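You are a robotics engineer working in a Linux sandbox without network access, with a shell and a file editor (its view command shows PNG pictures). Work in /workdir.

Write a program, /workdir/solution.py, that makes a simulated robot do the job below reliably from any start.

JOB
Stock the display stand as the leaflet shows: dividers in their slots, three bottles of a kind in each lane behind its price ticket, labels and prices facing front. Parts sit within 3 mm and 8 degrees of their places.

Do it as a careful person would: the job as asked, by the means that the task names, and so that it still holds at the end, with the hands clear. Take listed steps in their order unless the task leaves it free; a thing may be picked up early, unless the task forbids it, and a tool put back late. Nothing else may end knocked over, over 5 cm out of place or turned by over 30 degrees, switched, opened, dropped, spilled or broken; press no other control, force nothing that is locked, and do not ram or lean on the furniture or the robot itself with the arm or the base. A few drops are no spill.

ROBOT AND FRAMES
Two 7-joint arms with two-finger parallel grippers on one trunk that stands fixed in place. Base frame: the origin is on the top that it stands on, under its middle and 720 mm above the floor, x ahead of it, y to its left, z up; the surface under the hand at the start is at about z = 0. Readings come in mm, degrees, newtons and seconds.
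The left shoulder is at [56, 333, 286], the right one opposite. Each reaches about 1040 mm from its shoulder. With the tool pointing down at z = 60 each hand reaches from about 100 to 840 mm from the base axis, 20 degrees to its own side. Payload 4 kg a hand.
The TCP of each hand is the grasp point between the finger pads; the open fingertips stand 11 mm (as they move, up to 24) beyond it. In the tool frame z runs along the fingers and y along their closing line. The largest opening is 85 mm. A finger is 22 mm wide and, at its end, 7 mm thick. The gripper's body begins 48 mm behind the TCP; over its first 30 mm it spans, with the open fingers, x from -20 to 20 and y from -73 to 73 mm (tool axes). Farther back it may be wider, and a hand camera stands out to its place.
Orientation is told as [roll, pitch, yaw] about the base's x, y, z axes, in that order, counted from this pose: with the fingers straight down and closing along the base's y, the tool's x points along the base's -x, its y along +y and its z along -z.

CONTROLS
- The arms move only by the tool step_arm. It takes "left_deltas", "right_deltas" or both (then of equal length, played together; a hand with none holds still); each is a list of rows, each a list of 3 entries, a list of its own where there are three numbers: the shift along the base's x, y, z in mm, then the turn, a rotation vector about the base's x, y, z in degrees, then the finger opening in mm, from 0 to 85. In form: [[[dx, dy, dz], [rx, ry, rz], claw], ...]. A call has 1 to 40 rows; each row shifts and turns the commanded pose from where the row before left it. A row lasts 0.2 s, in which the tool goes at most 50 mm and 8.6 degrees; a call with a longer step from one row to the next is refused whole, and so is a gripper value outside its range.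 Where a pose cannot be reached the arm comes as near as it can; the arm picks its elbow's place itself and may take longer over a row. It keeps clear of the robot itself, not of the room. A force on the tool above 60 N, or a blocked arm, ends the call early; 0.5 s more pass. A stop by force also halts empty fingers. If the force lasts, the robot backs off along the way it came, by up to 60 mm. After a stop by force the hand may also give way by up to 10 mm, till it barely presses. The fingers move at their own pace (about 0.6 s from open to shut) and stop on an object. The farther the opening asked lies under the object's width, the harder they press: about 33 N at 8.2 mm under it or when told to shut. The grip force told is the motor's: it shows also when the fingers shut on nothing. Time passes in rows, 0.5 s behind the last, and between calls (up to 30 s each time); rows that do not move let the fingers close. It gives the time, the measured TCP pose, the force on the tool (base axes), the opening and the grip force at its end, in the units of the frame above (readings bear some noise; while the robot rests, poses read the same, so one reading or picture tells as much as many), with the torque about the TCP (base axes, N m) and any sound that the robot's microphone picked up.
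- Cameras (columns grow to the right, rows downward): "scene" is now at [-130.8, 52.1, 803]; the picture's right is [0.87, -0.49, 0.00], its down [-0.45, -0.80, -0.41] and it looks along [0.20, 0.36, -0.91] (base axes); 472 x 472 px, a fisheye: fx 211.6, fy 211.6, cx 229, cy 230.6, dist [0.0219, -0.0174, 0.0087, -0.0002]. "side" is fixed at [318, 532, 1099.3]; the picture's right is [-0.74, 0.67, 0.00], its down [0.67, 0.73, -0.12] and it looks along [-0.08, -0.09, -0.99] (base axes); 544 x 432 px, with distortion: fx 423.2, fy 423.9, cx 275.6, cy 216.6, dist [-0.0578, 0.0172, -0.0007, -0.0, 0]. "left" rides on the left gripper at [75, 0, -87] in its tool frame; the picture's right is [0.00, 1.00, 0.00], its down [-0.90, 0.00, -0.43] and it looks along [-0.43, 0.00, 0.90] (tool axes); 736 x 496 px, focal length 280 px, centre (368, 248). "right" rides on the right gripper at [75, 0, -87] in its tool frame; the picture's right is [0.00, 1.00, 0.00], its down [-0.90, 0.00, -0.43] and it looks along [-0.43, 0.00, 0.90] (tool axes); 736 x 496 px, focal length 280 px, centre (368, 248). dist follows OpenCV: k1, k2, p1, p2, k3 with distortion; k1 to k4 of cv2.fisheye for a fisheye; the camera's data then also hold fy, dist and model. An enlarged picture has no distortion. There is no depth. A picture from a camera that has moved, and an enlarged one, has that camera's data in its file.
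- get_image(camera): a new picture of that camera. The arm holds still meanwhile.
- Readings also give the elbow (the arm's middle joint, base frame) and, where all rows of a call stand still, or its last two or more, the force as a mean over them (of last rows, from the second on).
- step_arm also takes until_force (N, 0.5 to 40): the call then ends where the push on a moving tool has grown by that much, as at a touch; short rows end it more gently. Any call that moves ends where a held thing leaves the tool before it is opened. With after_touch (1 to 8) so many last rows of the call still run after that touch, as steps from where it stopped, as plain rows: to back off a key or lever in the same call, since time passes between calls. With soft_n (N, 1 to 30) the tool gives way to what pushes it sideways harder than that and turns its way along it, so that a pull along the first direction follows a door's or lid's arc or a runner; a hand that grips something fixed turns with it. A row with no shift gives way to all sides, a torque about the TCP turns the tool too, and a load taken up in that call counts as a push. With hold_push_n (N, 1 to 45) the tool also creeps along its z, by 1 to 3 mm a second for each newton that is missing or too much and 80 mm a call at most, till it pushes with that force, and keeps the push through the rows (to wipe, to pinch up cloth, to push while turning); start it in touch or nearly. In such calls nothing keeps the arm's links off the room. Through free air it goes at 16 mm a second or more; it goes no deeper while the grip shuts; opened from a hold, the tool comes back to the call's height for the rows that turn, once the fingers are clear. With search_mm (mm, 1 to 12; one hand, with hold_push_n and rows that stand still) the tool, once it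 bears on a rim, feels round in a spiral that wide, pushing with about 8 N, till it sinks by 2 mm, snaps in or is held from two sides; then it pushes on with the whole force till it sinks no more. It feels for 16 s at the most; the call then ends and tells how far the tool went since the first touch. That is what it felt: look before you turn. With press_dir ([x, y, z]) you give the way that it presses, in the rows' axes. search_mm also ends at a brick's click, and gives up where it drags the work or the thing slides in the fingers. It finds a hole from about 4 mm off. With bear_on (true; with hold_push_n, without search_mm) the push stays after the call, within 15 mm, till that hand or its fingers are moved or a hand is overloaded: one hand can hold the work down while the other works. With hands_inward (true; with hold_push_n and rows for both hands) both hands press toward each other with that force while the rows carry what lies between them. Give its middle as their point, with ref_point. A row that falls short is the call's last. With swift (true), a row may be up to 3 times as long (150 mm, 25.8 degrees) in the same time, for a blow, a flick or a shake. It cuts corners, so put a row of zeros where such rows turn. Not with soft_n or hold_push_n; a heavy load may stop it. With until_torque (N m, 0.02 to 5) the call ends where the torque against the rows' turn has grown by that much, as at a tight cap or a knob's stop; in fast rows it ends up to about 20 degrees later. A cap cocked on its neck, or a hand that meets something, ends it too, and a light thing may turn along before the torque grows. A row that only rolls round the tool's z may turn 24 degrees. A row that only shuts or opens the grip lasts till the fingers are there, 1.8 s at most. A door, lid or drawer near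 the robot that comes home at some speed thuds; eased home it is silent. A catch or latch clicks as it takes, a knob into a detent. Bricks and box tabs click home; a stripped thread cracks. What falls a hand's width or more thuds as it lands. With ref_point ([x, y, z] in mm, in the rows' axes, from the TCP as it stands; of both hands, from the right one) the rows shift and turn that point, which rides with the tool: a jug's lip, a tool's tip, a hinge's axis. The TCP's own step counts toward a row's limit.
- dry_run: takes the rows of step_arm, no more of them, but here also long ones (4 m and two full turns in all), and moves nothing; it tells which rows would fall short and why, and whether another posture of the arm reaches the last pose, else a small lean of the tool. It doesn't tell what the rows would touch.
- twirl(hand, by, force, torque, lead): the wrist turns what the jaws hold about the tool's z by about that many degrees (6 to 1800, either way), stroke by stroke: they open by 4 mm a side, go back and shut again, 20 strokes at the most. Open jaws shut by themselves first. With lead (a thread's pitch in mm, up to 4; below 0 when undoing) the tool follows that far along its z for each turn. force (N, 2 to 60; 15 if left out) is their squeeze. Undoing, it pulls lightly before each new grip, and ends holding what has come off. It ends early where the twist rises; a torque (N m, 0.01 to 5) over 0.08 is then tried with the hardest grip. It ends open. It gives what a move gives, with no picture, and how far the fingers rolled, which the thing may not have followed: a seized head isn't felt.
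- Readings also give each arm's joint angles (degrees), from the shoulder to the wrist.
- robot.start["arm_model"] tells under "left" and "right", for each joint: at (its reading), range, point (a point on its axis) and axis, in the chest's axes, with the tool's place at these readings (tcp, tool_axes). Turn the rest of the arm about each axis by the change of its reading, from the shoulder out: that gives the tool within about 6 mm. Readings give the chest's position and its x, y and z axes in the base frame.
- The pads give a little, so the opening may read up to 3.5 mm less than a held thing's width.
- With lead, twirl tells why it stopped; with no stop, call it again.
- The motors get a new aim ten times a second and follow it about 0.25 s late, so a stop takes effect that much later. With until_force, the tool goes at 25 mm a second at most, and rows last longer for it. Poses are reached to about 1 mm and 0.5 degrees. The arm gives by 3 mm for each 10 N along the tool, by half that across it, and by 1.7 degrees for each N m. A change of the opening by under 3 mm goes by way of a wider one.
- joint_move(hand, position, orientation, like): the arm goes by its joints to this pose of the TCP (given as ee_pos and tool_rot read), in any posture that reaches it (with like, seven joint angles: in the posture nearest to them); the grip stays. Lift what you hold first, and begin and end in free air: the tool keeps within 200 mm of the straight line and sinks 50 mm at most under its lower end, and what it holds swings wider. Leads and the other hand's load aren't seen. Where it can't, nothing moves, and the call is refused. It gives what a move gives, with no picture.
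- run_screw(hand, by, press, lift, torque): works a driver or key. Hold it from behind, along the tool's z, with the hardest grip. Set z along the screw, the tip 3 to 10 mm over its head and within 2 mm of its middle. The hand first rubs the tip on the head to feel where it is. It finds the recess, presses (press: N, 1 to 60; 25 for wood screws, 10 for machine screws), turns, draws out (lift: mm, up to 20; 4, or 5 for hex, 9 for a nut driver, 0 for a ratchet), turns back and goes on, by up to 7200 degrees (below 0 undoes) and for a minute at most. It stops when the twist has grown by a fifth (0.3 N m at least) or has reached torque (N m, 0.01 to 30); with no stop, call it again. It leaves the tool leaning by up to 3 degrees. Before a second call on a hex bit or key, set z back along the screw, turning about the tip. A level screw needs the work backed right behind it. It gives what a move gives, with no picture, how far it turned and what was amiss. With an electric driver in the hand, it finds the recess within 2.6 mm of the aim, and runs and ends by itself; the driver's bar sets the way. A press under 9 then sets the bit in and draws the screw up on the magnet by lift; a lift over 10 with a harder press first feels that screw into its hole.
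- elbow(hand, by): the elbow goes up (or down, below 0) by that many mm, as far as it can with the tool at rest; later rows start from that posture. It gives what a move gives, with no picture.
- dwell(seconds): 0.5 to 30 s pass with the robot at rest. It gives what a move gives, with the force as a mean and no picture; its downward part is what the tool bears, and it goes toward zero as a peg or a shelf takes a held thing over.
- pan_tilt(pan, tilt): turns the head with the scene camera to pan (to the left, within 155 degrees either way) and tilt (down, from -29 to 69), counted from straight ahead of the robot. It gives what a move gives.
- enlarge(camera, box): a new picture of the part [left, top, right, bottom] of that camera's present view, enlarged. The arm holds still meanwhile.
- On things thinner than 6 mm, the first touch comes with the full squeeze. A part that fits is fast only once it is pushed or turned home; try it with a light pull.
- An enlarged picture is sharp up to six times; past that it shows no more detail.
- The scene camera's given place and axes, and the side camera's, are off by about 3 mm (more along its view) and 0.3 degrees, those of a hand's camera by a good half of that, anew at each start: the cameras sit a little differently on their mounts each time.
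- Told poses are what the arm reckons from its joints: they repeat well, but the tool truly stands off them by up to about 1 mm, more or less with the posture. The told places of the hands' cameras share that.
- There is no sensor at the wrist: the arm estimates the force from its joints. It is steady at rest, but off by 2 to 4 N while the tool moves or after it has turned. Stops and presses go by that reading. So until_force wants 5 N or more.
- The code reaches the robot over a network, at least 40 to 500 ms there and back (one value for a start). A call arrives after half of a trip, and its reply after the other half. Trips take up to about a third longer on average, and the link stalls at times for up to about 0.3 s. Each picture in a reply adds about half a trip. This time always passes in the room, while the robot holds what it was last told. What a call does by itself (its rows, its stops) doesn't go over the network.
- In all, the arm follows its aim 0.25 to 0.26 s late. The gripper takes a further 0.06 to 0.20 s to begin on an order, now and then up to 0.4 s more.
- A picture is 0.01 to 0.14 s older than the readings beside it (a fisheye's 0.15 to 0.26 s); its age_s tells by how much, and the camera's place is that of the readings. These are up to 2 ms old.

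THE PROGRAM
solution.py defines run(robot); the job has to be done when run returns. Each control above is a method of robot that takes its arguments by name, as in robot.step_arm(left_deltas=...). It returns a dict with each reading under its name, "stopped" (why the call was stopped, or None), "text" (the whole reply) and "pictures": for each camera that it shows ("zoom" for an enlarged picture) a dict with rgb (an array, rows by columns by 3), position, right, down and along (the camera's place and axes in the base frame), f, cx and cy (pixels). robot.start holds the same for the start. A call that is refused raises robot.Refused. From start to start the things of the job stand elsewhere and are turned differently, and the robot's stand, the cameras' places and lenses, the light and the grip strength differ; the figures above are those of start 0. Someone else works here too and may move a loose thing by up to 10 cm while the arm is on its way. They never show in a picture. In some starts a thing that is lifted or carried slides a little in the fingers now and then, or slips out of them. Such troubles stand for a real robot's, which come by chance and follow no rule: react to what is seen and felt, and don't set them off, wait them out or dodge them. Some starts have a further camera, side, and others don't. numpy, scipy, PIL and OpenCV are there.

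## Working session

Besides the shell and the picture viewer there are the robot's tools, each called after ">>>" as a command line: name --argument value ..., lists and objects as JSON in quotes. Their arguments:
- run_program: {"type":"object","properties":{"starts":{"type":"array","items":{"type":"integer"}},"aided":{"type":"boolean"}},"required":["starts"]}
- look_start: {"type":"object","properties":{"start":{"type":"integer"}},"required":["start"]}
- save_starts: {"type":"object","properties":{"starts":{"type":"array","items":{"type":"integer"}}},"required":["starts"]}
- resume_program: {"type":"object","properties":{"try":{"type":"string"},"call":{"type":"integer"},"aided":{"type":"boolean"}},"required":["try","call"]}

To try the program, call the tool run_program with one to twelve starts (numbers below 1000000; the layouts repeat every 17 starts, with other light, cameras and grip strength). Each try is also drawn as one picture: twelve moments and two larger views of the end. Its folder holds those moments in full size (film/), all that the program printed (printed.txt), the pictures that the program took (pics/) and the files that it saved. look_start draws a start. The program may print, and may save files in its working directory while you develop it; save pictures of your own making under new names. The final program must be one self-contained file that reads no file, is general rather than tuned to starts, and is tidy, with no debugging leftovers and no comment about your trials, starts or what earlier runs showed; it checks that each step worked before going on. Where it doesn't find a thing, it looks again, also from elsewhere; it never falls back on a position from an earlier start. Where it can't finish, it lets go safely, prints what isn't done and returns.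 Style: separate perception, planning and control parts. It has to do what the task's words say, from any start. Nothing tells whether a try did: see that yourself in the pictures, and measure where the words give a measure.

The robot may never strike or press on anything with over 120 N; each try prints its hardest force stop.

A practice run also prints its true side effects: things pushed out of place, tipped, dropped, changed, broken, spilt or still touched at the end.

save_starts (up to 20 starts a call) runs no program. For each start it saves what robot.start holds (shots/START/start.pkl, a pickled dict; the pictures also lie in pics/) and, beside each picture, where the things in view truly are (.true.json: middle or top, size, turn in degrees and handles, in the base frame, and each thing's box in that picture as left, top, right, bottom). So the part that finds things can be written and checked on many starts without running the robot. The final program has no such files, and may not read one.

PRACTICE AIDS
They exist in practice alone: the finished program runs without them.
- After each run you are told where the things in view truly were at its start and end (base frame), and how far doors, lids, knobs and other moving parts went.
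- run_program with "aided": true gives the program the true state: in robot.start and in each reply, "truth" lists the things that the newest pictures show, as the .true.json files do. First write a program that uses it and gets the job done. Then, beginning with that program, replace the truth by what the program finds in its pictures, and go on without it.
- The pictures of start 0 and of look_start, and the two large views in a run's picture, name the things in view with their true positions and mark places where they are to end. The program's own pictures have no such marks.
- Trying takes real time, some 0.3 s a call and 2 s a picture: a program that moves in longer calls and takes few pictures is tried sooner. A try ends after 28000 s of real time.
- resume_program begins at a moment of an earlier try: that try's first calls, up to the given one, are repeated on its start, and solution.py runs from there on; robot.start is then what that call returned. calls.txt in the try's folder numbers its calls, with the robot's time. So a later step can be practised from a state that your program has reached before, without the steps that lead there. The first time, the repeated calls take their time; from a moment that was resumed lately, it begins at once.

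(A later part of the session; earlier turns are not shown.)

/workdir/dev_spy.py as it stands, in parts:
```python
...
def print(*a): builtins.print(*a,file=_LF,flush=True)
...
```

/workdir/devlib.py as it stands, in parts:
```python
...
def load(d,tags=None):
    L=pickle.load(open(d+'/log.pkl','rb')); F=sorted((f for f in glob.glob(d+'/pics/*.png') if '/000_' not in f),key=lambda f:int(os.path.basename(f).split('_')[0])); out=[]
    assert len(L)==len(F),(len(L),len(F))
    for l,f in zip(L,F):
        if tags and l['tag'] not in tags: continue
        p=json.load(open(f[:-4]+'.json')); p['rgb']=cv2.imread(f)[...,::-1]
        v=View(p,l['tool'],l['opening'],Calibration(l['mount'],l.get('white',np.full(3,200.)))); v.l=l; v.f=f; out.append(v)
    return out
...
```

>>> run_program --starts '[208,222,225,218,236,255,243,232]' --aided true

```text
start 208: the program ran to its end; ended at 2010 s after 1068 calls; force stops 0; side effects: none; picture: runs/026_start208/film.png
truly, at the start (base frame, mm): display stand middle [304.0, -137.0, 37.0], turned -87.0 degrees; lane divider middle [419.0, -351.0, 30.0], turned -93.0 degrees; lane divider middle [417.0, -387.0, 30.0], turned -93.0 degrees; lane divider middle [415.0, -423.0, 30.0], turned -93.0 degrees; lane divider middle [413.0, -458.0, 30.0], turned -93.0 degrees; price ticket middle [207.0, -485.0, 29.0], turned -76.0 degrees; price ticket middle [165.0, -314.0, 29.0], turned -76.0 degrees; price ticket middle [186.0, -399.0, 29.0], turned -76.0 degrees; sealed lutein bottle middle [237.0, 40.0, 51.0], turned -50.0 degrees; sealed iron bottle middle [237.0, 127.0, 57.0], turned -155.0 degrees; sealed fish oil bottle middle [145.0, 183.0, 47.0], turned -103.0 degrees; sealed fish oil bottle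 middle [323.0, 40.0, 47.0], turned -125.0 degrees; sealed lutein bottle middle [317.0, 146.0, 51.0], turned -6.0 degrees; sealed iron bottle middle [323.0, 242.0, 57.0], turned -94.0 degrees; sealed iron bottle middle [410.0, 40.0, 57.0], turned -38.0 degrees; sealed fish oil bottle middle [409.0, 127.0, 47.0], turned -170.0 degrees
truly, at the end (base frame, mm): display stand middle [306.0, -136.0, 37.0], turned -88.0 degrees; lane divider middle [310.0, -170.0, 36.0], turned -88.0 degrees; lane divider middle [314.0, -238.0, 36.0], turned 92.0 degrees; lane divider middle [309.0, -102.0, 36.0], turned -88.0 degrees; lane divider middle [307.0, -34.0, 36.0], turned -88.0 degrees; price ticket middle [208.0, -72.0, 35.0], turned -88.0 degrees; price ticket middle [210.0, -139.0, 35.0], turned -88.0 degrees; price ticket middle [213.0, -208.0, 35.0], turned -88.0 degrees; sealed lutein bottle middle [310.0, -136.0, 65.0], turned -88.0 degrees; sealed iron bottle middle [254.0, -71.0, 71.0], turned -89.0 degrees; sealed fish oil bottle middle [256.0, -206.0, 61.0], turned -91.0 degrees; sealed fish oil bottle middle [313.0, -203.0, 61.0], turned -87.0 degrees; sealed lutein bottle middle [257.0, -138.0, 65.0], turned -90.0 degrees; sealed iron bottle middle [308.0, -69.0, 71.0], turned -88.0 degrees; sealed iron bottle middle [362.0, -69.0, 71.0], turned -87.0 degrees; sealed fish oil bottle middle [369.0, -203.0, 61.0], turned -88.0 degrees

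start 222: the program ran to its end; ended at 754 s after 530 calls; force stops 0; side effects: none; picture: runs/026_start222/film.png
truly, at the start (base frame, mm): display stand middle [361.0, 45.0, 37.0], turned -91.0 degrees; lane divider middle [390.0, -130.0, 30.0], turned -71.0 degrees; lane divider middle [402.0, -164.0, 30.0], turned -71.0 degrees; lane divider middle [414.0, -198.0, 30.0], turned -71.0 degrees; lane divider middle [426.0, -232.0, 30.0], turned -71.0 degrees; price ticket middle [190.0, -219.0, 29.0], turned -63.0 degrees; price ticket middle [111.0, -62.0, 29.0], turned -63.0 degrees; price ticket middle [151.0, -140.0, 29.0], turned -63.0 degrees; sealed lutein bottle middle [221.0, 279.0, 51.0], turned -33.0 degrees; sealed iron bottle middle [125.0, 204.0, 57.0], turned -162.0 degrees; sealed fish oil bottle middle [200.0, 442.0, 47.0], turned -102.0 degrees; sealed fish oil bottle middle [323.0, 234.0, 47.0], turned -120.0 degrees; sealed lutein bottle middle [317.0, 347.0, 51.0], turned -24.0 degrees; sealed iron bottle middle [326.0, 460.0, 57.0], turned -101.0 degrees; sealed iron bottle middle [422.0, 234.0, 57.0], turned -45.0 degrees; sealed fish oil bottle middle [402.0, 322.0, 47.0], turned -170.0 degrees
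truly, at the end (base frame, mm): display stand middle [361.0, 45.0, 37.0], turned -91.0 degrees; lane divider middle [364.0, -57.0, 36.0], turned -91.0 degrees; lane divider middle [365.0, 11.0, 36.0], turned -91.0 degrees; lane divider middle [366.0, 147.0, 36.0], turned 89.0 degrees; lane divider middle [366.0, 79.0, 36.0], turned 89.0 degrees; price ticket middle [266.0, 114.0, 35.0], turned -91.0 degrees; price ticket middle [266.0, 47.0, 35.0], turned -91.0 degrees; price ticket middle [264.0, -22.0, 35.0], turned -91.0 degrees; sealed lutein bottle middle [365.0, 46.0, 65.0], turned -90.0 degrees; sealed iron bottle middle [312.0, 113.0, 71.0], turned -91.0 degrees; sealed fish oil bottle middle [308.0, -21.0, 61.0], turned -92.0 degrees; sealed fish oil bottle middle [364.0, -24.0, 61.0], turned -91.0 degrees; sealed lutein bottle middle [311.0, 47.0, 65.0], turned -86.0 degrees; sealed iron bottle middle [366.0, 113.0, 71.0], turned -90.0 degrees; sealed iron bottle middle [420.0, 114.0, 71.0], turned -90.0 degrees; sealed fish oil bottle middle [420.0, -23.0, 61.0], turned -90.0 degrees

start 225: the program ran to its end; ended at 1558 s after 845 calls; force stops 0; side effects: none; picture: runs/026_start225/film.png
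truly, at the start (base frame, mm): display stand middle [304.0, -137.0, 37.0], turned -87.0 degrees; lane divider middle [419.0, -351.0, 30.0], turned -93.0 degrees; lane divider middle [417.0, -387.0, 30.0], turned -93.0 degrees; lane divider middle [415.0, -423.0, 30.0], turned -93.0 degrees; lane divider middle [413.0, -458.0, 30.0], turned -93.0 degrees; price ticket middle [207.0, -485.0, 29.0], turned -76.0 degrees; price ticket middle [165.0, -314.0, 29.0], turned -76.0 degrees; price ticket middle [186.0, -399.0, 29.0], turned -76.0 degrees; sealed lutein bottle middle [237.0, 40.0, 51.0], turned -50.0 degrees; sealed iron bottle middle [237.0, 127.0, 57.0], turned -155.0 degrees; sealed fish oil bottle middle [145.0, 183.0, 47.0], turned -103.0 degrees; sealed fish oil bottle middle [323.0, 40.0, 47.0], turned -125.0 degrees; sealed lutein bottle middle [317.0, 146.0, 51.0], turned -6.0 degrees; sealed iron bottle middle [323.0, 242.0, 57.0], turned -94.0 degrees; sealed iron bottle middle [410.0, 40.0, 57.0], turned -38.0 degrees; sealed fish oil bottle middle [409.0, 127.0, 47.0], turned -170.0 degrees
truly, at the end (base frame, mm): display stand middle [305.0, -137.0, 37.0], turned -87.0 degrees; lane divider middle [314.0, -238.0, 36.0], turned -87.0 degrees; lane divider middle [311.0, -170.0, 36.0], turned -87.0 degrees; lane divider middle [307.0, -103.0, 36.0], turned -87.0 degrees; lane divider middle [304.0, -34.0, 36.0], turned -87.0 degrees; price ticket middle [205.0, -74.0, 35.0], turned -87.0 degrees; price ticket middle [208.0, -141.0, 35.0], turned -87.0 degrees; price ticket middle [213.0, -210.0, 35.0], turned -87.0 degrees; sealed lutein bottle middle [308.0, -137.0, 65.0], turned -88.0 degrees; sealed iron bottle middle [419.0, 44.0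, 57.0], turned -60.0 degrees; sealed fish oil bottle middle [144.0, 183.0, 47.0], turned -103.0 degrees; sealed fish oil bottle middle [312.0, -206.0, 61.0], turned -86.0 degrees; sealed lutein bottle middle [322.0, 151.0, 51.0], turned -5.0 degrees; sealed iron bottle middle [304.0, -70.0, 71.0], turned -87.0 degrees; sealed iron bottle middle [359.0, -67.0, 71.0], turned -87.0 degrees; sealed fish oil bottle middle [369.0, -202.0, 61.0], turned -90.0 degrees

start 218: the program ran to its end; ended at 1072 s after 661 calls; force stops 0; side effects: none; picture: runs/026_start218/film.png
truly, at the start (base frame, mm): display stand middle [298.0, -44.0, 37.0], turned -84.0 degrees; lane divider middle [375.0, -230.0, 30.0], turned -89.0 degrees; lane divider middle [375.0, -266.0, 30.0], turned -89.0 degrees; lane divider middle [376.0, -302.0, 30.0], turned -89.0 degrees; lane divider middle [376.0, -338.0, 30.0], turned -89.0 degrees; price ticket middle [174.0, -397.0, 29.0], turned -105.0 degrees; price ticket middle [219.0, -227.0, 29.0], turned -105.0 degrees; price ticket middle [196.0, -312.0, 29.0], turned -105.0 degrees; sealed lutein bottle middle [225.0, 149.0, 51.0], turned -47.0 degrees; sealed iron bottle middle [135.0, 188.0, 57.0], turned -134.0 degrees; sealed fish oil bottle middle [205.0, 310.0, 47.0], turned -91.0 degrees; sealed fish oil bottle middle [323.0, 140.0, 47.0], turned -125.0 degrees; sealed lutein bottle middle [322.0, 224.0, 51.0], turned -13.0 degrees; sealed iron bottle middle [319.0, 313.0, 57.0], turned -85.0 degrees; sealed iron bottle middle [431.0, 131.0, 57.0], turned -9.0 degrees; sealed fish oil bottle middle [411.0, 231.0, 47.0], turned -165.0 degrees
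truly, at the end (base frame, mm): display stand middle [298.0, -44.0, 37.0], turned -84.0 degrees; lane divider middle [299.0, -10.0, 36.0], turned 96.0 degrees; lane divider middle [292.0, 58.0, 36.0], turned 96.0 degrees; lane divider middle [306.0, -78.0, 36.0], turned 96.0 degrees; lane divider middle [314.0, -145.0, 36.0], turned -84.0 degrees; price ticket middle [196.0, 13.0, 35.0], turned -84.0 degrees; price ticket middle [203.0, -55.0, 35.0], turned -83.0 degrees; price ticket middle [211.0, -122.0, 35.0], turned -84.0 degrees; sealed lutein bottle middle [251.0, -49.0, 65.0], turned -83.0 degrees; sealed iron bottle middle [242.0, 18.0, 71.0], turned -84.0 degrees; sealed fish oil bottle middle [254.0, -119.0, 61.0], turned -84.0 degrees; sealed fish oil bottle middle [309.0, -112.0, 61.0], turned -83.0 degrees; sealed lutein bottle middle [302.0, -44.0, 65.0], turned -84.0 degrees; sealed iron bottle middle [295.0, 23.0, 71.0], turned -83.0 degrees; sealed iron bottle middle [350.0, 29.0, 71.0], turned -84.0 degrees; sealed fish oil bottle middle [367.0, -106.0, 61.0], turned -83.0 degrees

start 236: the program ran to its end; ended at 956 s after 598 calls; force stops 0; side effects: none; picture: runs/026_start236/film.png
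truly, at the start (base frame, mm): display stand middle [335.0, -53.0, 37.0], turned -90.0 degrees; lane divider middle [392.0, -248.0, 30.0], turned -72.0 degrees; lane divider middle [403.0, -282.0, 30.0], turned -72.0 degrees; lane divider middle [414.0, -317.0, 30.0], turned -72.0 degrees; lane divider middle [425.0, -351.0, 30.0], turned -72.0 degrees; price ticket middle [236.0, -408.0, 29.0], turned -85.0 degrees; price ticket middle [222.0, -233.0, 29.0], turned -85.0 degrees; price ticket middle [229.0, -321.0, 29.0], turned -85.0 degrees; sealed lutein bottle middle [228.0, 157.0, 51.0], turned -75.0 degrees; sealed iron bottle middle [111.0, 124.0, 57.0], turned 116.0 degrees; sealed fish oil bottle middle [157.0, 256.0, 47.0], turned -69.0 degrees; sealed fish oil bottle middle [328.0, 141.0, 47.0], turned -124.0 degrees; sealed lutein bottle middle [249.0, 248.0, 51.0], turned -44.0 degrees; sealed iron bottle middle [320.0, 349.0, 57.0], turned -72.0 degrees; sealed iron bottle middle [494.0, 109.0, 57.0], turned -9.0 degrees; sealed fish oil bottle middle [447.0, 191.0, 47.0], turned -170.0 degrees
truly, at the end (base frame, mm): display stand middle [335.0, -53.0, 37.0], turned -90.0 degrees; lane divider middle [340.0, 49.0, 36.0], turned 90.0 degrees; lane divider middle [339.0, -18.0, 36.0], turned 90.0 degrees; lane divider middle [338.0, -155.0, 36.0], turned -90.0 degrees; lane divider middle [339.0, -86.0, 36.0], turned 90.0 degrees; price ticket middle [239.0, 16.0, 35.0], turned -91.0 degrees; price ticket middle [239.0, -52.0, 35.0], turned -91.0 degrees; price ticket middle [239.0, -119.0, 35.0], turned -91.0 degrees; sealed lutein bottle middle [340.0, -52.0, 65.0], turned -90.0 degrees; sealed iron bottle middle [286.0, 15.0, 71.0], turned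 -91.0 degrees; sealed fish oil bottle middle [338.0, -119.0, 61.0], turned -90.0 degrees; sealed fish oil bottle middle [282.0, -119.0, 61.0], turned -90.0 degrees; sealed lutein bottle middle [286.0, -52.0, 65.0], turned -91.0 degrees; sealed iron bottle middle [339.0, 16.0, 71.0], turned -90.0 degrees; sealed iron bottle middle [393.0, 15.0, 71.0], turned -90.0 degrees; sealed fish oil bottle middle [396.0, -121.0, 61.0], turned -90.0 degrees

start 255: the program ran to its end; ended at 1664 s after 808 calls; force stops 0; side effects: none; picture: runs/026_start255/film.png
truly, at the start (base frame, mm): display stand middle [293.0, 356.0, 37.0], turned -91.0 degrees; lane divider middle [367.0, 188.0, 30.0], turned -89.0 degrees; lane divider middle [368.0, 152.0, 30.0], turned -89.0 degrees; lane divider middle [369.0, 116.0, 30.0], turned -89.0 degrees; lane divider middle [369.0, 80.0, 30.0], turned -89.0 degrees; price ticket middle [169.0, 0.0, 29.0], turned -73.0 degrees; price ticket middle [118.0, 169.0, 29.0], turned -73.0 degrees; price ticket middle [143.0, 84.0, 29.0], turned -73.0 degrees; sealed lutein bottle middle [232.0, 544.0, 51.0], turned -58.0 degrees; sealed iron bottle middle [109.0, 597.0, 57.0], turned -163.0 degrees; sealed fish oil bottle middle [213.0, 628.0, 47.0], turned -79.0 degrees; sealed fish oil bottle middle [334.0, 527.0, 47.0], turned -126.0 degrees; sealed lutein bottle middle [331.0, 627.0, 51.0], turned -29.0 degrees; sealed iron bottle middle [320.0, 713.0, 57.0], turned -82.0 degrees; sealed iron bottle middle [442.0, 531.0, 57.0], turned -27.0 degrees; sealed fish oil bottle middle [414.0, 635.0, 47.0], turned -176.0 degrees
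truly, at the end (base frame, mm): display stand middle [293.0, 356.0, 37.0], turned -91.0 degrees; lane divider middle [297.0, 322.0, 36.0], turned -91.0 degrees; lane divider middle [299.0, 458.0, 36.0], turned -91.0 degrees; lane divider middle [298.0, 390.0, 36.0], turned -91.0 degrees; lane divider middle [296.0, 254.0, 36.0], turned -91.0 degrees; price ticket middle [199.0, 426.0, 35.0], turned -91.0 degrees; price ticket middle [198.0, 358.0, 35.0], turned -90.0 degrees; price ticket middle [196.0, 290.0, 35.0], turned -91.0 degrees; sealed lutein bottle middle [244.0, 356.0, 65.0], turned -91.0 degrees; sealed iron bottle middle [245.0, 424.0, 71.0], turned -91.0 degrees; sealed fish oil bottle middle [297.0, 288.0, 61.0], turned -89.0 degrees; sealed fish oil bottle middle [240.0, 289.0, 61.0], turned -90.0 degrees; sealed lutein bottle middle [350.0, 355.0, 65.0], turned -90.0 degrees; sealed iron bottle middle [352.0, 422.0, 71.0], turned -91.0 degrees; sealed iron bottle middle [299.0, 423.0, 71.0], turned -90.0 degrees; sealed fish oil bottle middle [353.0, 287.0, 61.0], turned -93.0 degrees

start 243: the program ran to its end; ended at 1042 s after 583 calls; force stops 0; side effects: none; picture: runs/026_start243/film.png
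truly, at the start (base frame, mm): display stand middle [291.0, 168.0, 37.0], turned -89.0 degrees; lane divider middle [432.0, -38.0, 30.0], turned -111.0 degrees; lane divider middle [420.0, -72.0, 30.0], turned -111.0 degrees; lane divider middle [407.0, -105.0, 30.0], turned -111.0 degrees; lane divider middle [394.0, -139.0, 30.0], turned -111.0 degrees; price ticket middle [146.0, -200.0, 29.0], turned -115.0 degrees; price ticket middle [222.0, -41.0, 29.0], turned -115.0 degrees; price ticket middle [184.0, -121.0, 29.0], turned -115.0 degrees; sealed lutein bottle middle [237.0, 340.0, 51.0], turned -50.0 degrees; sealed iron bottle middle [237.0, 427.0, 57.0], turned -155.0 degrees; sealed fish oil bottle middle [143.0, 442.0, 47.0], turned -61.0 degrees; sealed fish oil bottle middle [323.0, 340.0, 47.0], turned -125.0 degrees; sealed lutein bottle middle [320.0, 445.0, 51.0], turned -8.0 degrees; sealed iron bottle middle [325.0, 549.0, 57.0], turned -83.0 degrees; sealed iron bottle middle [409.0, 340.0, 57.0], turned -35.0 degrees; sealed fish oil bottle middle [409.0, 427.0, 47.0], turned -170.0 degrees
truly, at the end (base frame, mm): display stand middle [291.0, 168.0, 37.0], turned -89.0 degrees; lane divider middle [293.0, 270.0, 36.0], turned -89.0 degrees; lane divider middle [295.0, 203.0, 36.0], turned 91.0 degrees; lane divider middle [296.0, 134.0, 36.0], turned -89.0 degrees; lane divider middle [298.0, 66.0, 36.0], turned -89.0 degrees; price ticket middle [194.0, 235.0, 35.0], turned -89.0 degrees; price ticket middle [195.0, 167.0, 35.0], turned -89.0 degrees; price ticket middle [197.0, 99.0, 35.0], turned -89.0 degrees; sealed lutein bottle middle [243.0, 168.0, 65.0], turned -88.0 degrees; sealed iron bottle middle [240.0, 236.0, 71.0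], turned -88.0 degrees; sealed fish oil bottle middle [241.0, 98.0, 61.0], turned -89.0 degrees; sealed fish oil bottle middle [298.0, 102.0, 61.0], turned -90.0 degrees; sealed lutein bottle middle [295.0, 168.0, 65.0], turned -87.0 degrees; sealed iron bottle middle [293.0, 236.0, 71.0], turned -89.0 degrees; sealed iron bottle middle [349.0, 237.0, 71.0], turned -88.0 degrees; sealed fish oil bottle middle [354.0, 102.0, 61.0], turned -87.0 degrees

start 232: the program ran to its end; ended at 851 s after 532 calls; force stops 0; side effects: none; picture: runs/026_start232/film.png
truly, at the start (base frame, mm): display stand middle [285.0, 363.0, 37.0], turned -91.0 degrees; lane divider middle [393.0, 145.0, 30.0], turned -92.0 degrees; lane divider middle [392.0, 109.0, 30.0], turned -92.0 degrees; lane divider middle [391.0, 73.0, 30.0], turned -92.0 degrees; lane divider middle [390.0, 37.0, 30.0], turned -92.0 degrees; price ticket middle [208.0, 39.0, 29.0], turned -58.0 degrees; price ticket middle [114.0, 187.0, 29.0], turned -58.0 degrees; price ticket middle [161.0, 113.0, 29.0], turned -58.0 degrees; sealed lutein bottle middle [227.0, 557.0, 51.0], turned -29.0 degrees; sealed iron bottle middle [130.0, 608.0, 57.0], turned -18.0 degrees; sealed fish oil bottle middle [222.0, 646.0, 47.0], turned -46.0 degrees; sealed fish oil bottle middle [329.0, 537.0, 47.0], turned -130.0 degrees; sealed lutein bottle middle [369.0, 630.0, 51.0], turned -20.0 degrees; sealed iron bottle middle [326.0, 708.0, 57.0], turned -92.0 degrees; sealed iron bottle middle [438.0, 508.0, 57.0], turned -19.0 degrees; sealed fish oil bottle middle [466.0, 628.0, 47.0], turned 176.0 degrees
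truly, at the end (base frame, mm): display stand middle [285.0, 363.0, 37.0], turned -91.0 degrees; lane divider middle [289.0, 329.0, 36.0], turned 89.0 degrees; lane divider middle [288.0, 261.0, 36.0], turned -91.0 degrees; lane divider middle [290.0, 397.0, 36.0], turned -91.0 degrees; lane divider middle [290.0, 465.0, 36.0], turned -91.0 degrees; price ticket middle [190.0, 432.0, 35.0], turned -90.0 degrees; price ticket middle [189.0, 364.0, 35.0], turned -91.0 degrees; price ticket middle [189.0, 296.0, 35.0], turned -90.0 degrees; sealed lutein bottle middle [237.0, 362.0, 65.0], turned -89.0 degrees; sealed iron bottle middle [235.0, 432.0, 71.0], turned -89.0 degrees; sealed fish oil bottle middle [288.0, 294.0, 61.0], turned -89.0 degrees; sealed fish oil bottle middle [232.0, 295.0, 61.0], turned -90.0 degrees; sealed lutein bottle middle [290.0, 362.0, 65.0], turned -88.0 degrees; sealed iron bottle middle [291.0, 431.0, 71.0], turned -91.0 degrees; sealed iron bottle middle [344.0, 429.0, 71.0], turned -91.0 degrees; sealed fish oil bottle middle [345.0, 295.0, 61.0], turned -90.0 degrees
```

```bash
cd /workdir && cat sm.sh && ./sm.sh runs/026_* 2>&1 | cut -c1-200
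```

```text
#!/bin/bash
for r in "$@"; do echo "## $r"; grep -E "^(Setback|surveyed|      |Not done|The stand|END|Trace|   rest|   can_take.*regrasp)" $r/log.txt | sed 's/ cpu[0-9]*//; s/sealed //; s/array//g; s/  */ /g' | cut -c1-${W:-130}; done
## runs/026_start208
surveyed [61 131s] []
Setback: the divider slipped out of the right hand
surveyed [193 375s] [] 
 divider [ 418. -414. 22.] terr [-0. 1.2 -0.2] yaw 2 tilt 88/90 
 TRUE lane divider [418.0, -415.0, 22.0] tilt 90
 can_take True right divider [ 418. -414. 22.] g151 w44/62 lean90 regrasp twist 1.5
 can_take True right divider [ 418. -415. 22.] g151 w44/62 lean90 regrasp twist 27.5
 can_take True left divider [317. 106. 304.] g121 w4/14 lean0 regrasp twist 21.1
 can_take False left iron ticket [ 207. -483. 29.] g22 w2/14 lean30 regrasp twist 22.7
 can_take True right iron ticket [ 207. -483. 29.] g16 w2/14 lean30 regrasp twist 1.4
 can_take True left iron ticket [427. -74. 323.] g34 w2/14 lean120 regrasp twist 21.0
 can_take True right iron ticket [ 378. -109. 259.] g6 w2/14 lean0 regrasp twist 43.7
 can_take True left lutein ticket [ 166. -314. 28.] g85 w60/72 lean60 regrasp twist 5.0
 can_take True right lutein ticket [374. 113. 299.] g43 w2/14 lean150 regrasp twist 29.6
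 can_take True left lutein ticket [394. -5. 328.] g16 w2/14 lean30 regrasp twist 48.3
Setback: the fish oil bottle slipped out of the right hand
surveyed [799 1453s] [] 
 fish oil bottle [115. 251. 27.] terr [-0.6 1.7 0.3] yaw 0 tilt 90/90 
 TRUE fish oil bottle [116.0, 249.0, 27.0] tilt 90
 can_take False right fish oil bottle [115. 251. 27.] g658 w55/63 lean90 regrasp twist 0.5
 can_take True right fish oil bottle [115. 251. 27.] g316 w55/63 lean110 regrasp twist 0.5
 can_take True right fish oil bottle [115. 252. 27.] g316 w55/63 lean110 regrasp twist 29.5
 rest [819 1526s] (([296., 46., 27.]), ([-0.87, 0.5 , 0. ]))
 can_take True right fish oil bottle [255. 70. 27.] g70 w39/47 lean45 regrasp twist 2.1
 can_take True right fish oil bottle [254. 71. 27.] g61 w39/47 lean45 regrasp twist 0.4
 rest [844 1572s] (([360., 55., 0.]), ([0., 0., 1.]))
Setback: the fish oil bottle slipped out of the right hand
surveyed [899 1680s] [] 
 fish oil bottle [446. 156. 27.] terr [-0. 0.9 -0.7] yaw -0 tilt 90/90 
 TRUE fish oil bottle [446.0, 155.0, 28.0] tilt 90
 can_take True left fish oil bottle [446. 156. 27.] g61 w39/47 lean45 regrasp twist 2.1
 can_take True left fish oil bottle [446. 154. 27.] g61 w39/47 lean45 regrasp twist 26.7
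 rest [917 1734s] (([420., 55., 0.]), ([0., 0., 1.]))
Setback: the fish oil bottle is not where it was
surveyed [984 1868s] []
The stand is stocked.
END [1068 2010s]
## runs/026_start218
surveyed [60 111s] []
 can_take True left iron ticket [ 173. -397. 29.] g21 w2/14 lean20 regrasp twist 3.5
Setback: the left arm stopped: out of reach
surveyed [229 413s] []
 can_take False left iron ticket [ 174. -398. 29.] g21 w2/14 lean20 regrasp twist 2.1
 can_take False left iron ticket [ 174. -398. 29.] g5 w2/14 lean10 regrasp twist 2.1
 can_take False left iron ticket [ 174. -398. 29.] g3 w2/14 lean30 regrasp twist 2.1
 can_take False left iron ticket [ 174. -398. 29.] g20 w2/14 lean10 regrasp twist 2.1
 can_take False left iron ticket [ 174. -398. 29.] g23 w2/14 lean40 regrasp twist 2.1
 can_take True right iron ticket [ 174. -398. 29.] g15 w2/14 lean40 regrasp twist 4.1
 can_take True left iron ticket [384. -36. 282.] g35 w2/14 lean120 regrasp twist 50.2
 can_take True right iron ticket [425. -95. 284.] g6 w2/14 lean0 regrasp twist 18.9
The stand is stocked.
END [661 1072s]
## runs/026_start222
surveyed [60 107s] []
The stand is stocked.
END [530 754s]
## runs/026_start225
surveyed [61 133s] [] 
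 divider [ 416. -459. 19.] terr [ 3.2 -0.9 -11.3] yaw 0 tilt 5/0
 can_take False left iron ticket [ 208. -487. 29.] g22 w2/14 lean30 regrasp twist 9.1
 can_take True right iron ticket [ 208. -487. 29.] g18 w2/14 lean10 regrasp twist 3.7
Setback: the iron ticket slipped out of the right hand
surveyed [253 478s] [] 
 iron ticket [ 320. -132. 15.] terr [1. 0.7 0.1] yaw 1 tilt 90/90 
 TRUE price ticket [319.0, -133.0, 15.0] tilt 90
 can_take True left iron ticket [ 320. -132. 15.] g66 w60/78 lean90 regrasp twist 2.2
 can_take True left iron ticket [ 319. -132. 15.] g66 w60/78 lean90 regrasp twist 7.0
 can_take True right iron ticket [380. -83. 331.] g19 w2/14 lean0 regrasp twist 29.0
 can_take True left lutein ticket [ 165. -313. 28.] g85 w60/72 lean60 regrasp twist 4.1
 can_take True right lutein ticket [411. 95. 276.] g43 w2/14 lean150 regrasp twist 14.5
 can_take True left lutein ticket [392. 25. 303.] g16 w2/14 lean30 regrasp twist 15.3
Setback: the iron bottle slipped out of the left hand
surveyed [658 1163s] []
Setback: the iron bottle slipped out of the right hand
surveyed [725 1285s] [] 
 iron bottle [277. 199. 26.] terr [-0.7 -0.3 0. ] yaw -0 tilt 90/90 
 TRUE iron bottle [278.0, 199.0, 26.0] tilt 90
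 can_take True left iron bottle [277. 199. 26.] g61 w46/54 lean45 regrasp twist 3.4
 can_take True left iron bottle [278. 200. 26.] g61 w46/54 lean45 regrasp twist 1.2
 rest [745 1345s] (([405., 70., 0.]), ([0., 0., 1.]))
Setback: the iron bottle slipped out of the left hand
surveyed [799 1451s] [] 
 iron bottle [313. 100. 26.] terr [-0.1 0.8 -0. ] yaw -0 tilt 90/90 
 TRUE iron bottle [313.0, 99.0, 26.0] tilt 90
 can_take True right iron bottle [313. 100. 26.] g172 w46/54 lean45 regrasp twist 13.3
 can_take True right iron bottle [315. 100. 26.] g70 w46/54 lean45 regrasp twist 17.5
 rest [816 1506s] (([420., 55., 0.]), ([0., 0., 1.]))
Setback: the iron bottle slipped out of the right hand
Not done: iron bottle, lutein bottle, fish oil bottle.
END [845 1558s]
## runs/026_start232
surveyed [59 121s] []
The stand is stocked.
END [532 851s]
## runs/026_start236
surveyed [61 116s] []
Setback: the fish oil bottle is not where it was
surveyed [557 886s] []
The stand is stocked.
END [598 956s]
## runs/026_start243
surveyed [59 123s] []
The stand is stocked.
END [583 1042s]
## runs/026_start255
surveyed [59 133s] []
Setback: the divider slipped out of the right hand
surveyed [193 426s] [] 
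 divider [355. 217. 21.] terr [-0.5 -0.3 0.7] yaw -37 tilt 87/89 
 TRUE lane divider [356.0, 217.0, 20.0] tilt 89
 can_take True right divider [355. 217. 21.] g187 w44/62 lean90 regrasp twist 2.5
 can_take True right divider [355. 217. 20.] g187 w44/62 lean90 regrasp twist 13.5
 can_take True left divider [391. -78. 275.] g11 w4/14 lean20 regrasp twist 17.0
 can_take True right iron ticket [170. 1. 29.] g6 w2/14 lean0 regrasp twist 6.8
 can_take True left iron ticket [426. -94. 284.] g34 w2/14 lean120 regrasp twist 30.4
 can_take True right iron ticket [391. 41. 333.] g8 w2/14 lean20 regrasp twist 32.6
Setback: the iron bottle slipped out of the left hand
surveyed [661 1350s] [] 
 iron bottle [ 75. 518. 26.] terr [-1.1 -0.6 0. ] yaw 179 tilt 90/90 
 TRUE iron bottle [76.0, 519.0, 26.0] tilt 90
 can_take False right iron bottle [ 75. 518. 26.] g171 w46/54 lean60 regrasp twist 26.4
 can_take True left iron bottle [ 75. 518. 26.] g659 w52/60 lean110 regrasp twist 5.9
 can_take True left iron bottle [ 75. 519. 26.] g659 w52/60 lean110 regrasp twist 16.0
 rest [680 1418s] (([349., 627., 26.]), ([-0.87, 0.5 , 0. ]))
 can_take True left iron bottle [300. 655. 26.] g70 w46/54 lean45 regrasp twist 28.7
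 can_take True left iron bottle [299. 656. 26.] g61 w46/54 lean45 regrasp twist 2.6
 rest [704 1467s] (([480., 550., 0.]), ([0., 0., 1.]))
The stand is stocked.
END [808 1664s]
```

```bash
cd /workdir && for r in 225 208 255; do echo "#### $r"; grep -B4 "slipped" runs/026_start$r/log.txt | cut -c1-230; done; cat calls.py
```

```text
#### 225
   measure True iron ticket 1 [ 2.   1.6 -0.1] sup 0.80 terr [ 2.9 -0.7  0.1] yaw 0 tilt 0/0
   measure True iron ticket 2 [-0.6 -0.1 -0.3] sup 0.68 terr [ 2.3 -0.9 -0.2] yaw 1 tilt 0/0
   handover [204 382s cpu59] right ('g34 w2/14 lean120', array([347., -41., 329.]))
   ! 205 ['heard: thud', 'stopped in row 20 (right hand): the held thing left the tool; the commanded pose is now the measured one']
Setback: the iron ticket slipped out of the right hand
--
   measure True iron bottle 1 [-0.2 -0.1 -0. ] sup 0.68 terr [-0.7  0.6 -0.7] yaw 1 tilt 0/0
   label -0.9 21
   measure True iron bottle 1 [0.3 0.4 0.3] sup 0.84 terr [-0.4  1.  -0.3] yaw -0 tilt 0/0
   ! 606 ['stopped in row 7 (left hand): the held thing left the tool; the commanded pose is now the measured one']
Setback: the iron bottle slipped out of the left hand
--
   measure True iron bottle 1 [ 2.   0.2 -0.7] sup 0.90 terr [ 1.4  1.4 -0.8] yaw 1 tilt 0/0
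   label -0.1 20
   measure True iron bottle 1 [-0.6 -0.5  0.1] sup 0.92 terr [ 0.8  0.9 -0.7] yaw 1 tilt 0/0
   ! 672 ['stopped in row 7 (right hand): the held thing left the tool; the commanded pose is now the measured one']
Setback: the iron bottle slipped out of the right hand
--
   measure True iron bottle 3 [ 0.  -0.1  0. ] sup 0.78 terr [0.4 0.9 0. ] yaw -0 tilt 90/90
   in hand [-0.9  0.  -0.4] sup 0.83 w 46.5 terr [0.  0.1 0.5] yaw -0 tilt 90/90
   rest [745 1345s cpu157] (array([405.,  70.,   0.]), array([0., 0., 1.]))
   ! 748 ['stopped in row 17 (left hand): the held thing left the tool; the commanded pose is now the measured one']
Setback: the iron bottle slipped out of the left hand
--
   measure True iron bottle 1 [-2.1 -0.8 -0.6] sup 0.93 terr [-0.1  0.2 -1.1] yaw 89 tilt 0/0
   label -88.3 19
   can_take True right iron bottle [418.  54.  56.] g40 w46/54 lean0 direct twist 34.5
   measure True iron bottle 1 [ 0.3 -1.4 -0.1] sup 0.88 terr [ 0.2 -1.2 -1.2] yaw 1 tilt 0/0
Setback: the iron bottle slipped out of the right hand
#### 208
   can_take True right divider [ 416. -386.   31.] g49 w4/14 lean0 direct twist 25.7
   measure True divider 1 [ 0.5  0.6 -0.3] sup 0.76 terr [-0.   0.8  0.3] yaw -0 tilt 0/0
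   measure True divider 2 [ 0.  -0.7 -0.9] sup 0.84 terr [-0.   0.  -0.6] yaw -0 tilt 0/0
   ! 144 ['stopped in row 7 (right hand): the held thing left the tool; the commanded pose is now the measured one']
Setback: the divider slipped out of the right hand
--
   measure True fish oil bottle 1 [-0.2  0.5 -0.2] sup 0.69 terr [-0.4  1.   0.2] yaw -0 tilt 0/0
   label -0.5 18
   measure True fish oil bottle 1 [-0.2 -0.7  0.1] sup 0.84 terr [-0.6  0.3  0.3] yaw -1 tilt 0/0
   ! 746 ['stopped in row 7 (right hand): the held thing left the tool; the commanded pose is now the measured one']
Setback: the fish oil bottle slipped out of the right hand
--
   measure True fish oil bottle 3 [-0.9  0.1  0. ] sup 0.66 terr [-1.7  1.4  0.3] yaw -0 tilt 90/90
   in hand [-0.   0.5 -1.2] sup 0.93 w 39.9 terr [-2.2  2.   1. ] yaw -0 tilt 90/90
   rest [844 1572s cpu133] (array([360.,  55.,   0.]), array([0., 0., 1.]))
   ! 846 ['stopped in row 12 (right hand): the held thing left the tool; the commanded pose is now the measured one']
Setback: the fish oil bottle slipped out of the right hand
#### 255
   can_take True right divider [366. 189.  30.] g14 w4/14 lean10 direct twist 2.5
   measure True divider 1 [ 0.5 -0.4 -0.3] sup 0.90 terr [-0.7  0.3 -0.5] yaw 0 tilt 0/0
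   measure True divider 2 [-0.2  0.   0. ] sup 0.88 terr [-0.9  0.3 -0.5] yaw 0 tilt 0/0
   ! 144 ['stopped in row 6 (right hand): the held thing left the tool; the commanded pose is now the measured one']
Setback: the divider slipped out of the right hand
--
   measure True iron bottle 1 [-0.1  0.1  0. ] sup 0.88 terr [-1.2 -0.2  0. ] yaw -0 tilt 0/0
   label -0.8 21
   measure True iron bottle 1 [ 0.6 -0.3 -0. ] sup 0.94 terr [-0.6 -0.5  0. ] yaw -1 tilt 0/0
   ! 609 ['stopped in row 8 (left hand): the held thing left the tool; the commanded pose is now the measured one']
Setback: the iron bottle slipped out of the left hand
import pickle,sys,numpy as np
np.set_printoptions(suppress=True,precision=1,linewidth=200)
C=pickle.load(open('runs/%s/calls.pkl'%sys.argv[1],'rb'))
for n in range(int(sys.argv[2]),int(sys.argv[3])+1):
    k,kw,r=C[n-1]
    if k!='step_arm': continue
    s='left' if 'left_deltas' in kw else 'right'; rows=kw[s+'_deltas']
    print(n,'%.1f'%r['time_s'],s,len(rows),np.sum([x[0] for x in rows],0),'claw',rows[-1][2],'->',np.array(r[s+'_ee_pos']),np.array(r[s+'_tool_rot']),'F',np.array(r[s+'_contact_force']),'T',r[s+'_torque'],'w',r[s+'_width'],(r['stopped'] or '')[11:18])
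```

```bash
cd /workdir && python3 calls.py 026_start225 602 606; python3 calls.py 026_start225 668 672;  python3 calls.py 026_start225 740 748; python3 calls.py 026_start225 815 836; tail -30 runs/026_start225/log.txt | cut -c1-200
```

```text
602 1059.6 left 7 [ -0.7  -0.3 -30.5] claw 68.0 -> [236.6 128.  115.7] [  0.    0.1 -80.2] F [-1.3  1.6  0. ] T [-0.35, -0.25, -0.06] w 68.3 
603 1061.1 left 1 [0. 0. 0.] claw 0.0 -> [236.6 127.9 115.6] [  0.1   0.  -80.6] F [-0.8  1.7  0.5] T [-0.33, -0.21, -0.1] w 46.5 
604 1062.5 left 4 [ 0.  0. 25.] claw 0.0 -> [236.2 127.9 140.6] [  0.    0.  -80.6] F [-1.4 -0.1 -2.5] T [0.13, -0.35, -0.4] w 46.5 
606 1065.3 left 40 [  14.5 -190.1  120. ] claw 0.0 -> [238.9 120.4 260. ] [  0.1  -0.3 -92.5] F [-0.2 -1.8 -1.5] T [0.27, -0.07, -0.2] w 0.0 row 7 (
668 1186.5 right 7 [ -0.4  -0.3 -30.5] claw 67.05837230907719 -> [251.9 133.1 114.5] [   0.2    0.  -105.2] F [0.8 0.7 1.8] T [-0.35, 0.05, -0.1] w 67.2 
669 1188.3 right 1 [0. 0. 0.] claw 0.0 -> [252.3 133.6 114.8] [   0.3    0.1 -105.2] F [0.9 0.8 1.2] T [-0.27, 0.17, 0.02] w 46.0 
670 1189.7 right 4 [ 0.  0. 25.] claw 0.0 -> [252.2 133.4 139.8] [   0.3    0.1 -105.3] F [ 0.4  0.2 -2. ] T [-0.18, 0.04, 0.01] w 46.0 
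672 1192.1 right 13 [  -0.6 -205.5  120. ] claw 0.0 -> [252.   68.2 260.2] [  0.2  -0.2 -86.7] F [-0.3  1.1  1.3] T [-0.32, -0.07, -0.25] w 0.0 row 7 (
741 1339.7 left 1 [ -4.5  -9.8 -11.5] claw 68.0 -> [308.5 272.   57.4] [  -0.1  -45.  -113.3] F [-0.9 -0.2 -2.5] T [-0.27, -0.12, 0.04] w 68.1 
742 1341.6 left 6 [ -7.3 -19.1 -21.3] claw 68.0 -> [302.5 253.3  36.4] [  -0.1  -44.9 -113.2] F [1.9 2.  0.9] T [-0.12, 0.34, 0.1] w 68.1 
743 1343.3 left 1 [0. 0. 0.] claw 0.0 -> [302.3 253.3  36.5] [   0.3  -45.  -113.6] F [0.7 2.6 1.1] T [-0.18, 0.14, 0.2] w 46.5 
744 1344.8 left 4 [ 0.  0. 25.] claw 0.0 -> [302.2 253.1  61.3] [   0.4  -44.8 -113.6] F [ 0.6  0.5 -0.9] T [0.24, 0.17, 0.02] w 46.5 
747 1352.1 left 29 [ 107.7 -174.8  180. ] claw 0.0 -> [409.1  78.5 241.1] [-0.2 44.8 60.1] F [-0.3  0.8  0. ] T [0.08, 0.18, 0.03] w 46.5 
748 1356.0 left 21 [   0.8   -0.2 -100.8] claw 0.0 -> [409.8  78.4 168.6] [-0.1 44.8 59.8] F [ 2.6 -0.2 -0.2] T [0.05, 0.16, -0.19] w 0.0 row 17 
815 1505.9 right 4 [ 0.  0. 25.] claw 0.0 -> [256.9  99.   60.9] [-21.1 -43.2  16.7] F [ 0.2  1.7 -2.6] T [-0.22, -0.03, -0.43] w 46.0 
818 1514.4 right 33 [154.7 -36.6 156. ] claw 0.0 -> [412.7  63.3 216.4] [ -0.1  44.8 134.6] F [ 9.1  6.5 -2.2] T [-0.73, 0.67, -1.22] w 46.0 
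819 1518.2 right 16 [ -1.1  -0.9 -77.5] claw 0.0 -> [410.4  61.4 139.4] [  0.2  44.3 135.3] F [-0.3 -1.7  0.6] T [0.52, 0.15, 0.05] w 46.0 
820 1521.7 right 14 [  1.2   1.  -27.5] claw 0.0 -> [411.6  62.8 114. ] [ -0.1  44.8 135.1] F [1.  1.  4.2] T [-0.29, 0.2, -0.42] w 46.0 
821 1523.4 right 1 [0. 0. 0.] claw 47.2 -> [411.6  62.8 113.9] [ -0.2  44.8 135.1] F [ 2.2  2.5 -0.1] T [-0.38, 0.24, -0.43] w 47.1 
822 1524.8 right 1 [0. 0. 0.] claw 50.3 -> [411.6  62.8 113.9] [ -0.2  44.8 135.1] F [ 2.3  2.5 -0.1] T [-0.4, 0.25, -0.39] w 50.4 
823 1526.1 right 1 [0. 0. 0.] claw 54.0 -> [411.6  62.8 113.9] [ -0.2  44.8 135.1] F [ 2.1  2.5 -0.3] T [-0.37, 0.23, -0.41] w 54.5 
825 1527.8 right 4 [-22.6  22.3  31.9] claw 54.0 -> [389.1  85.2 143.8] [ -0.2  44.8 135.1] F [ 2.3  1.6 -2.7] T [-0.49, 0.13, -0.43] w 54.5 
829 1534.9 right 27 [-54.    9.4  47.8] claw 85.0 -> [335.1  94.7 191.4] [  0.4   0.2 -25.1] F [-6.4 -0.5 -1. ] T [0.03, -0.77, -0.25] w 85.1 
833 1537.9 right 5 [ 82.8 -40.4 -29.3] claw 68.0 -> [418.4  54.5 161.8] [-0.1  0.2  1.5] F [-7.4 -2.7 -1.2] T [0.25, -0.98, -0.08] w 68.3 
834 1538.7 right 1 [-0.5 -0.2 -1.7] claw 68.0 -> [418.4  54.3 160.7] [-0.2  0.   1.4] F [-0.2  0.4  0.7] T [0.03, -0.03, 0.07] w 68.3 
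836 1539.8 right 1 [ -0.2  -1.3 -15.6] claw 68.0 -> [417.3  53.1 144.9] [-0.4 -0.3  1.7] F [0.3 1.4 1. ] T [-0.22, 0.11, -0.1] w 68.3 
   jm 787 right [35.2, 14.7, -3.6, 76.0, 0.8, 89.3, -0.5]
INSPECT [796 1451s cpu159] True 0.0/0 0.0/0 0.0/0 0.0/0 0.0/0 0.0/0 0.0/0 0.6/2 0.8/0 1.2/2 1.4/1 0.8/1 1.6/1 - - - 
   true 1.3/0 0.3/0 1.1/0 0.7/0 0.6/0 1.6/0 0.3/0 1.0/0 - 0.5/3 1.4/0 0.5/1 1.3/1 - - -
   label 1.3 16
   label 0.3 13
   label 0.0 9
surveyed [799 1451s cpu181] [] 
      iron bottle [313. 100.  26.] terr [-0.1  0.8 -0. ] yaw -0 tilt 90/90 
      TRUE sealed iron bottle [313.0, 99.0, 26.0] tilt 90
== [799 1451s cpu181] iron bottle 13
   can_take True right iron bottle [313. 100.  26.] g172 w46/54 lean45 regrasp twist 13.3
   measure True iron bottle 1 [4.1 0.2 0. ] sup 0.95 terr [4.  0.9 0. ] yaw 0 tilt 90/90
   measure True iron bottle 2 [-1.9 -0.1  0. ] sup 0.68 terr [2.1 0.9 0. ] yaw -0 tilt 90/90
   can_take True right iron bottle [315. 100.  26.] g70 w46/54 lean45 regrasp twist 17.5
   ! 809 ["stopped in row 20 (right hand): the force on the tool changed by as much as was asked; the commanded pose now lies on the row's li"]
   ! 810 ["stopped in row 1 (right hand): the force on the tool changed by as much as was asked; the commanded pose now lies on the row's lin"]
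   measure True iron bottle 3 [-0.1 -0.9 -0. ] sup 0.71 terr [ 2.  0. -0.] yaw -0 tilt 90/90
   in hand [ 1.2 -0.7  0. ] sup 0.90 w 46.0 terr [ 1.3 -0.8 -0.8] yaw 5 tilt 90/90
   rest [816 1506s cpu183] (array([420.,  55.,   0.]), array([0., 0., 1.]))
   release [820 1522s cpu183] [0.45 0.21 0.16] [1.0, 1.0, 4.2]
   off centre 0.6 sup 0.96
   can_take True right iron bottle [420.  55.  56.] g175 w46/54 lean0 direct twist 32.3
   measure True iron bottle 1 [-2.1 -0.8 -0.6] sup 0.93 terr [-0.1  0.2 -1.1] yaw 89 tilt 0/0
   label -88.3 19
   can_take True right iron bottle [418.  54.  56.] g40 w46/54 lean0 direct twist 34.5
   measure True iron bottle 1 [ 0.3 -1.4 -0.1] sup 0.88 terr [ 0.2 -1.2 -1.2] yaw 1 tilt 0/0
Setback: the iron bottle slipped out of the right hand
   jm 845 right [-89.0, 14.6, 1.8, 76.0, -0.7, 89.5, 90.6]
Not done: iron bottle, lutein bottle, fish oil bottle.
END [845 1558s cpu185]
```

```bash
cd /workdir && python3 calls.py 026_start225 836 844; cat > t58.py <<'E'
# all real slips: state at the grip and after
import pickle,sys,glob,numpy as np
for d in sorted(glob.glob('runs/0*')):
    try: C=pickle.load(open(d+'/calls.pkl','rb'))
    except Exception: continue
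    grips=[];slips=[]
    for i,(k,kw,r) in enumerate(C):
        if k!='step_arm': continue
        s='left' if 'left_deltas' in kw else 'right'; rows=kw[s+'_deltas']
        if len(rows)==1 and rows[0][2]==0 and not np.any(rows[0][0]): grips.append((i,r[s+'_finger_force'],r[s+'_width'],r['time_s']))
        if 'left the tool' in (r['stopped'] or '') and grips: slips.append('%d:w%.0f t%.1f'%(i+1,grips[-1][2],r['time_s']-grips[-1][3]))
    if grips: print(d[5:],len(grips),'F %.0f'%np.median([g[1] for g in grips]),*slips)
E
python3 t58.py | awk 'NF>4 || 1' | column -c 200
```

```text
836 1539.8 right 1 [ -0.2  -1.3 -15.6] claw 68.0 -> [417.3  53.1 144.9] [-0.4 -0.3  1.7] F [0.3 1.4 1. ] T [-0.22, 0.11, -0.1] w 68.3 
837 1541.6 right 6 [  0.9  -0.2 -29.8] claw 68.0 -> [418.2  52.9 115.1] [0.2 0.  2.2] F [-0.1 -2.2  1.2] T [0.45, -0.16, 0.19] w 68.3 
838 1543.3 right 1 [0. 0. 0.] claw 0.0 -> [417.9  53.2 115. ] [0.3 0.  2.1] F [ 0.4 -2.2  0.7] T [0.52, -0.18, 0.15] w 46.0 
839 1544.8 right 4 [ 0.  0. 25.] claw 0.0 -> [418.5  52.9 140.1] [ 0.3 -0.1  2.1] F [ 0.1 -0.4 -1.1] T [0.12, -0.23, -0.03] w 36.3 
840 1546.0 right 1 [0. 0. 0.] claw 37.5 -> [418.2  53.  140. ] [ 0.3 -0.1  2.1] F [ 0.  -1.  -0.5] T [0.29, -0.17, 0.08] w 37.3 
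841 1547.3 right 1 [0. 0. 0.] claw 40.599999999999994 -> [418.2  53.  140. ] [ 0.3 -0.1  2.1] F [ 0.  -0.8 -0.5] T [0.33, -0.12, 0.08] w 41.2 
842 1548.4 right 1 [0. 0. 0.] claw 48.3 -> [418.2  53.  140. ] [ 0.3 -0.1  2.1] F [-0.2 -0.8 -0.6] T [0.33, -0.14, 0.06] w 48.1 
843 1549.8 right 4 [-0.1 -0.2 45. ] claw 48.3 -> [417.4  52.7 184.7] [ 0.4 -0.1  2.1] F [ 1.4 -0.4 -2.3] T [0.03, 0.13, -0.14] w 48.1 
844 1552.2 right 8 [-70.  -76.3 195.3] claw 48.3 -> [347.9 -23.5 380.1] [ -0.3   0.  -19.2] F [ 2.2  0.4 -0.9] T [-0.11, 0.08, 0.03] w 48.1 bash: column: command not found
```

```bash
cd /workdir && python3 t58.py | sed 's/start//' | paste -sd'|' | fold -w 4000
```

```text
007_0 10 F 32|007_1 15 F 32|007_2 10 F 42|007_3 11 F 27|007_4 12 F 40|007_5 15 F 37|007_6 15 F 22|007_7 11 F 30|009_0 28 F 29|009_1 10 F 29|009_16 20 F 24|011_0 26 F 32|011_1 17 F 32|011_13 26 F 32 819:w41 t2.6|011_4 25 F 39|011_7 24 F 29|013_2 10 F 36 310:w46 t4.3|013_3 11 F 23 357:w46 t4.1|013_5 18 F 37|013_6 22 F 21|013_8 21 F 30 441:w41 t4.9|013_9 18 F 28 286:w46 t2.5|014_10 29 F 27 206:w2 t1.4 226:w2 t1.4 242:w2 t31.4 282:w2 t1.7|014_11 25 F 34|014_12 22 F 41|014_14 10 F 33|017_14 1 F 30|018_14 2 F 38|019_102 19 F 35|019_106 22 F 21|019_109 17 F 30|019_113 19 F 33 527:w40 t4.3|019_116 18 F 35|019_16 24 F 26|023_115 16 F 21|023_15 16 F 39|023_208 25 F 29|023_213 16 F 40|023_220 22 F 18 231:w2 t1.2 343:w2 t1.1|023_222 22 F 28|023_227 18 F 30|023_245 21 F 30 101:w4 t5.8|023_258 16 F 23 198:w2 t17.2 227:w2 t18.3 252:w2 t16.0|025_200 11 F 26|025_201 8 F 30|025_202 3 F 35|025_203 10 F 32|025_205 8 F 26|025_206 8 F 28|025_207 3 F 38|025_209 7 F 21|026_208 30 F 33 144:w4 t4.1 746:w40 t4.6 846:w40 t5.6|026_218 23 F 34|026_222 16 F 27|026_225 22 F 35 205:w2 t6.1 606:w46 t4.2 672:w46 t3.8 748:w46 t12.7|026_232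 17 F 42|026_236 16 F 24|026_243 18 F 39|026_255 23 F 29 144:w4 t4.9 609:w46 t5.1
```

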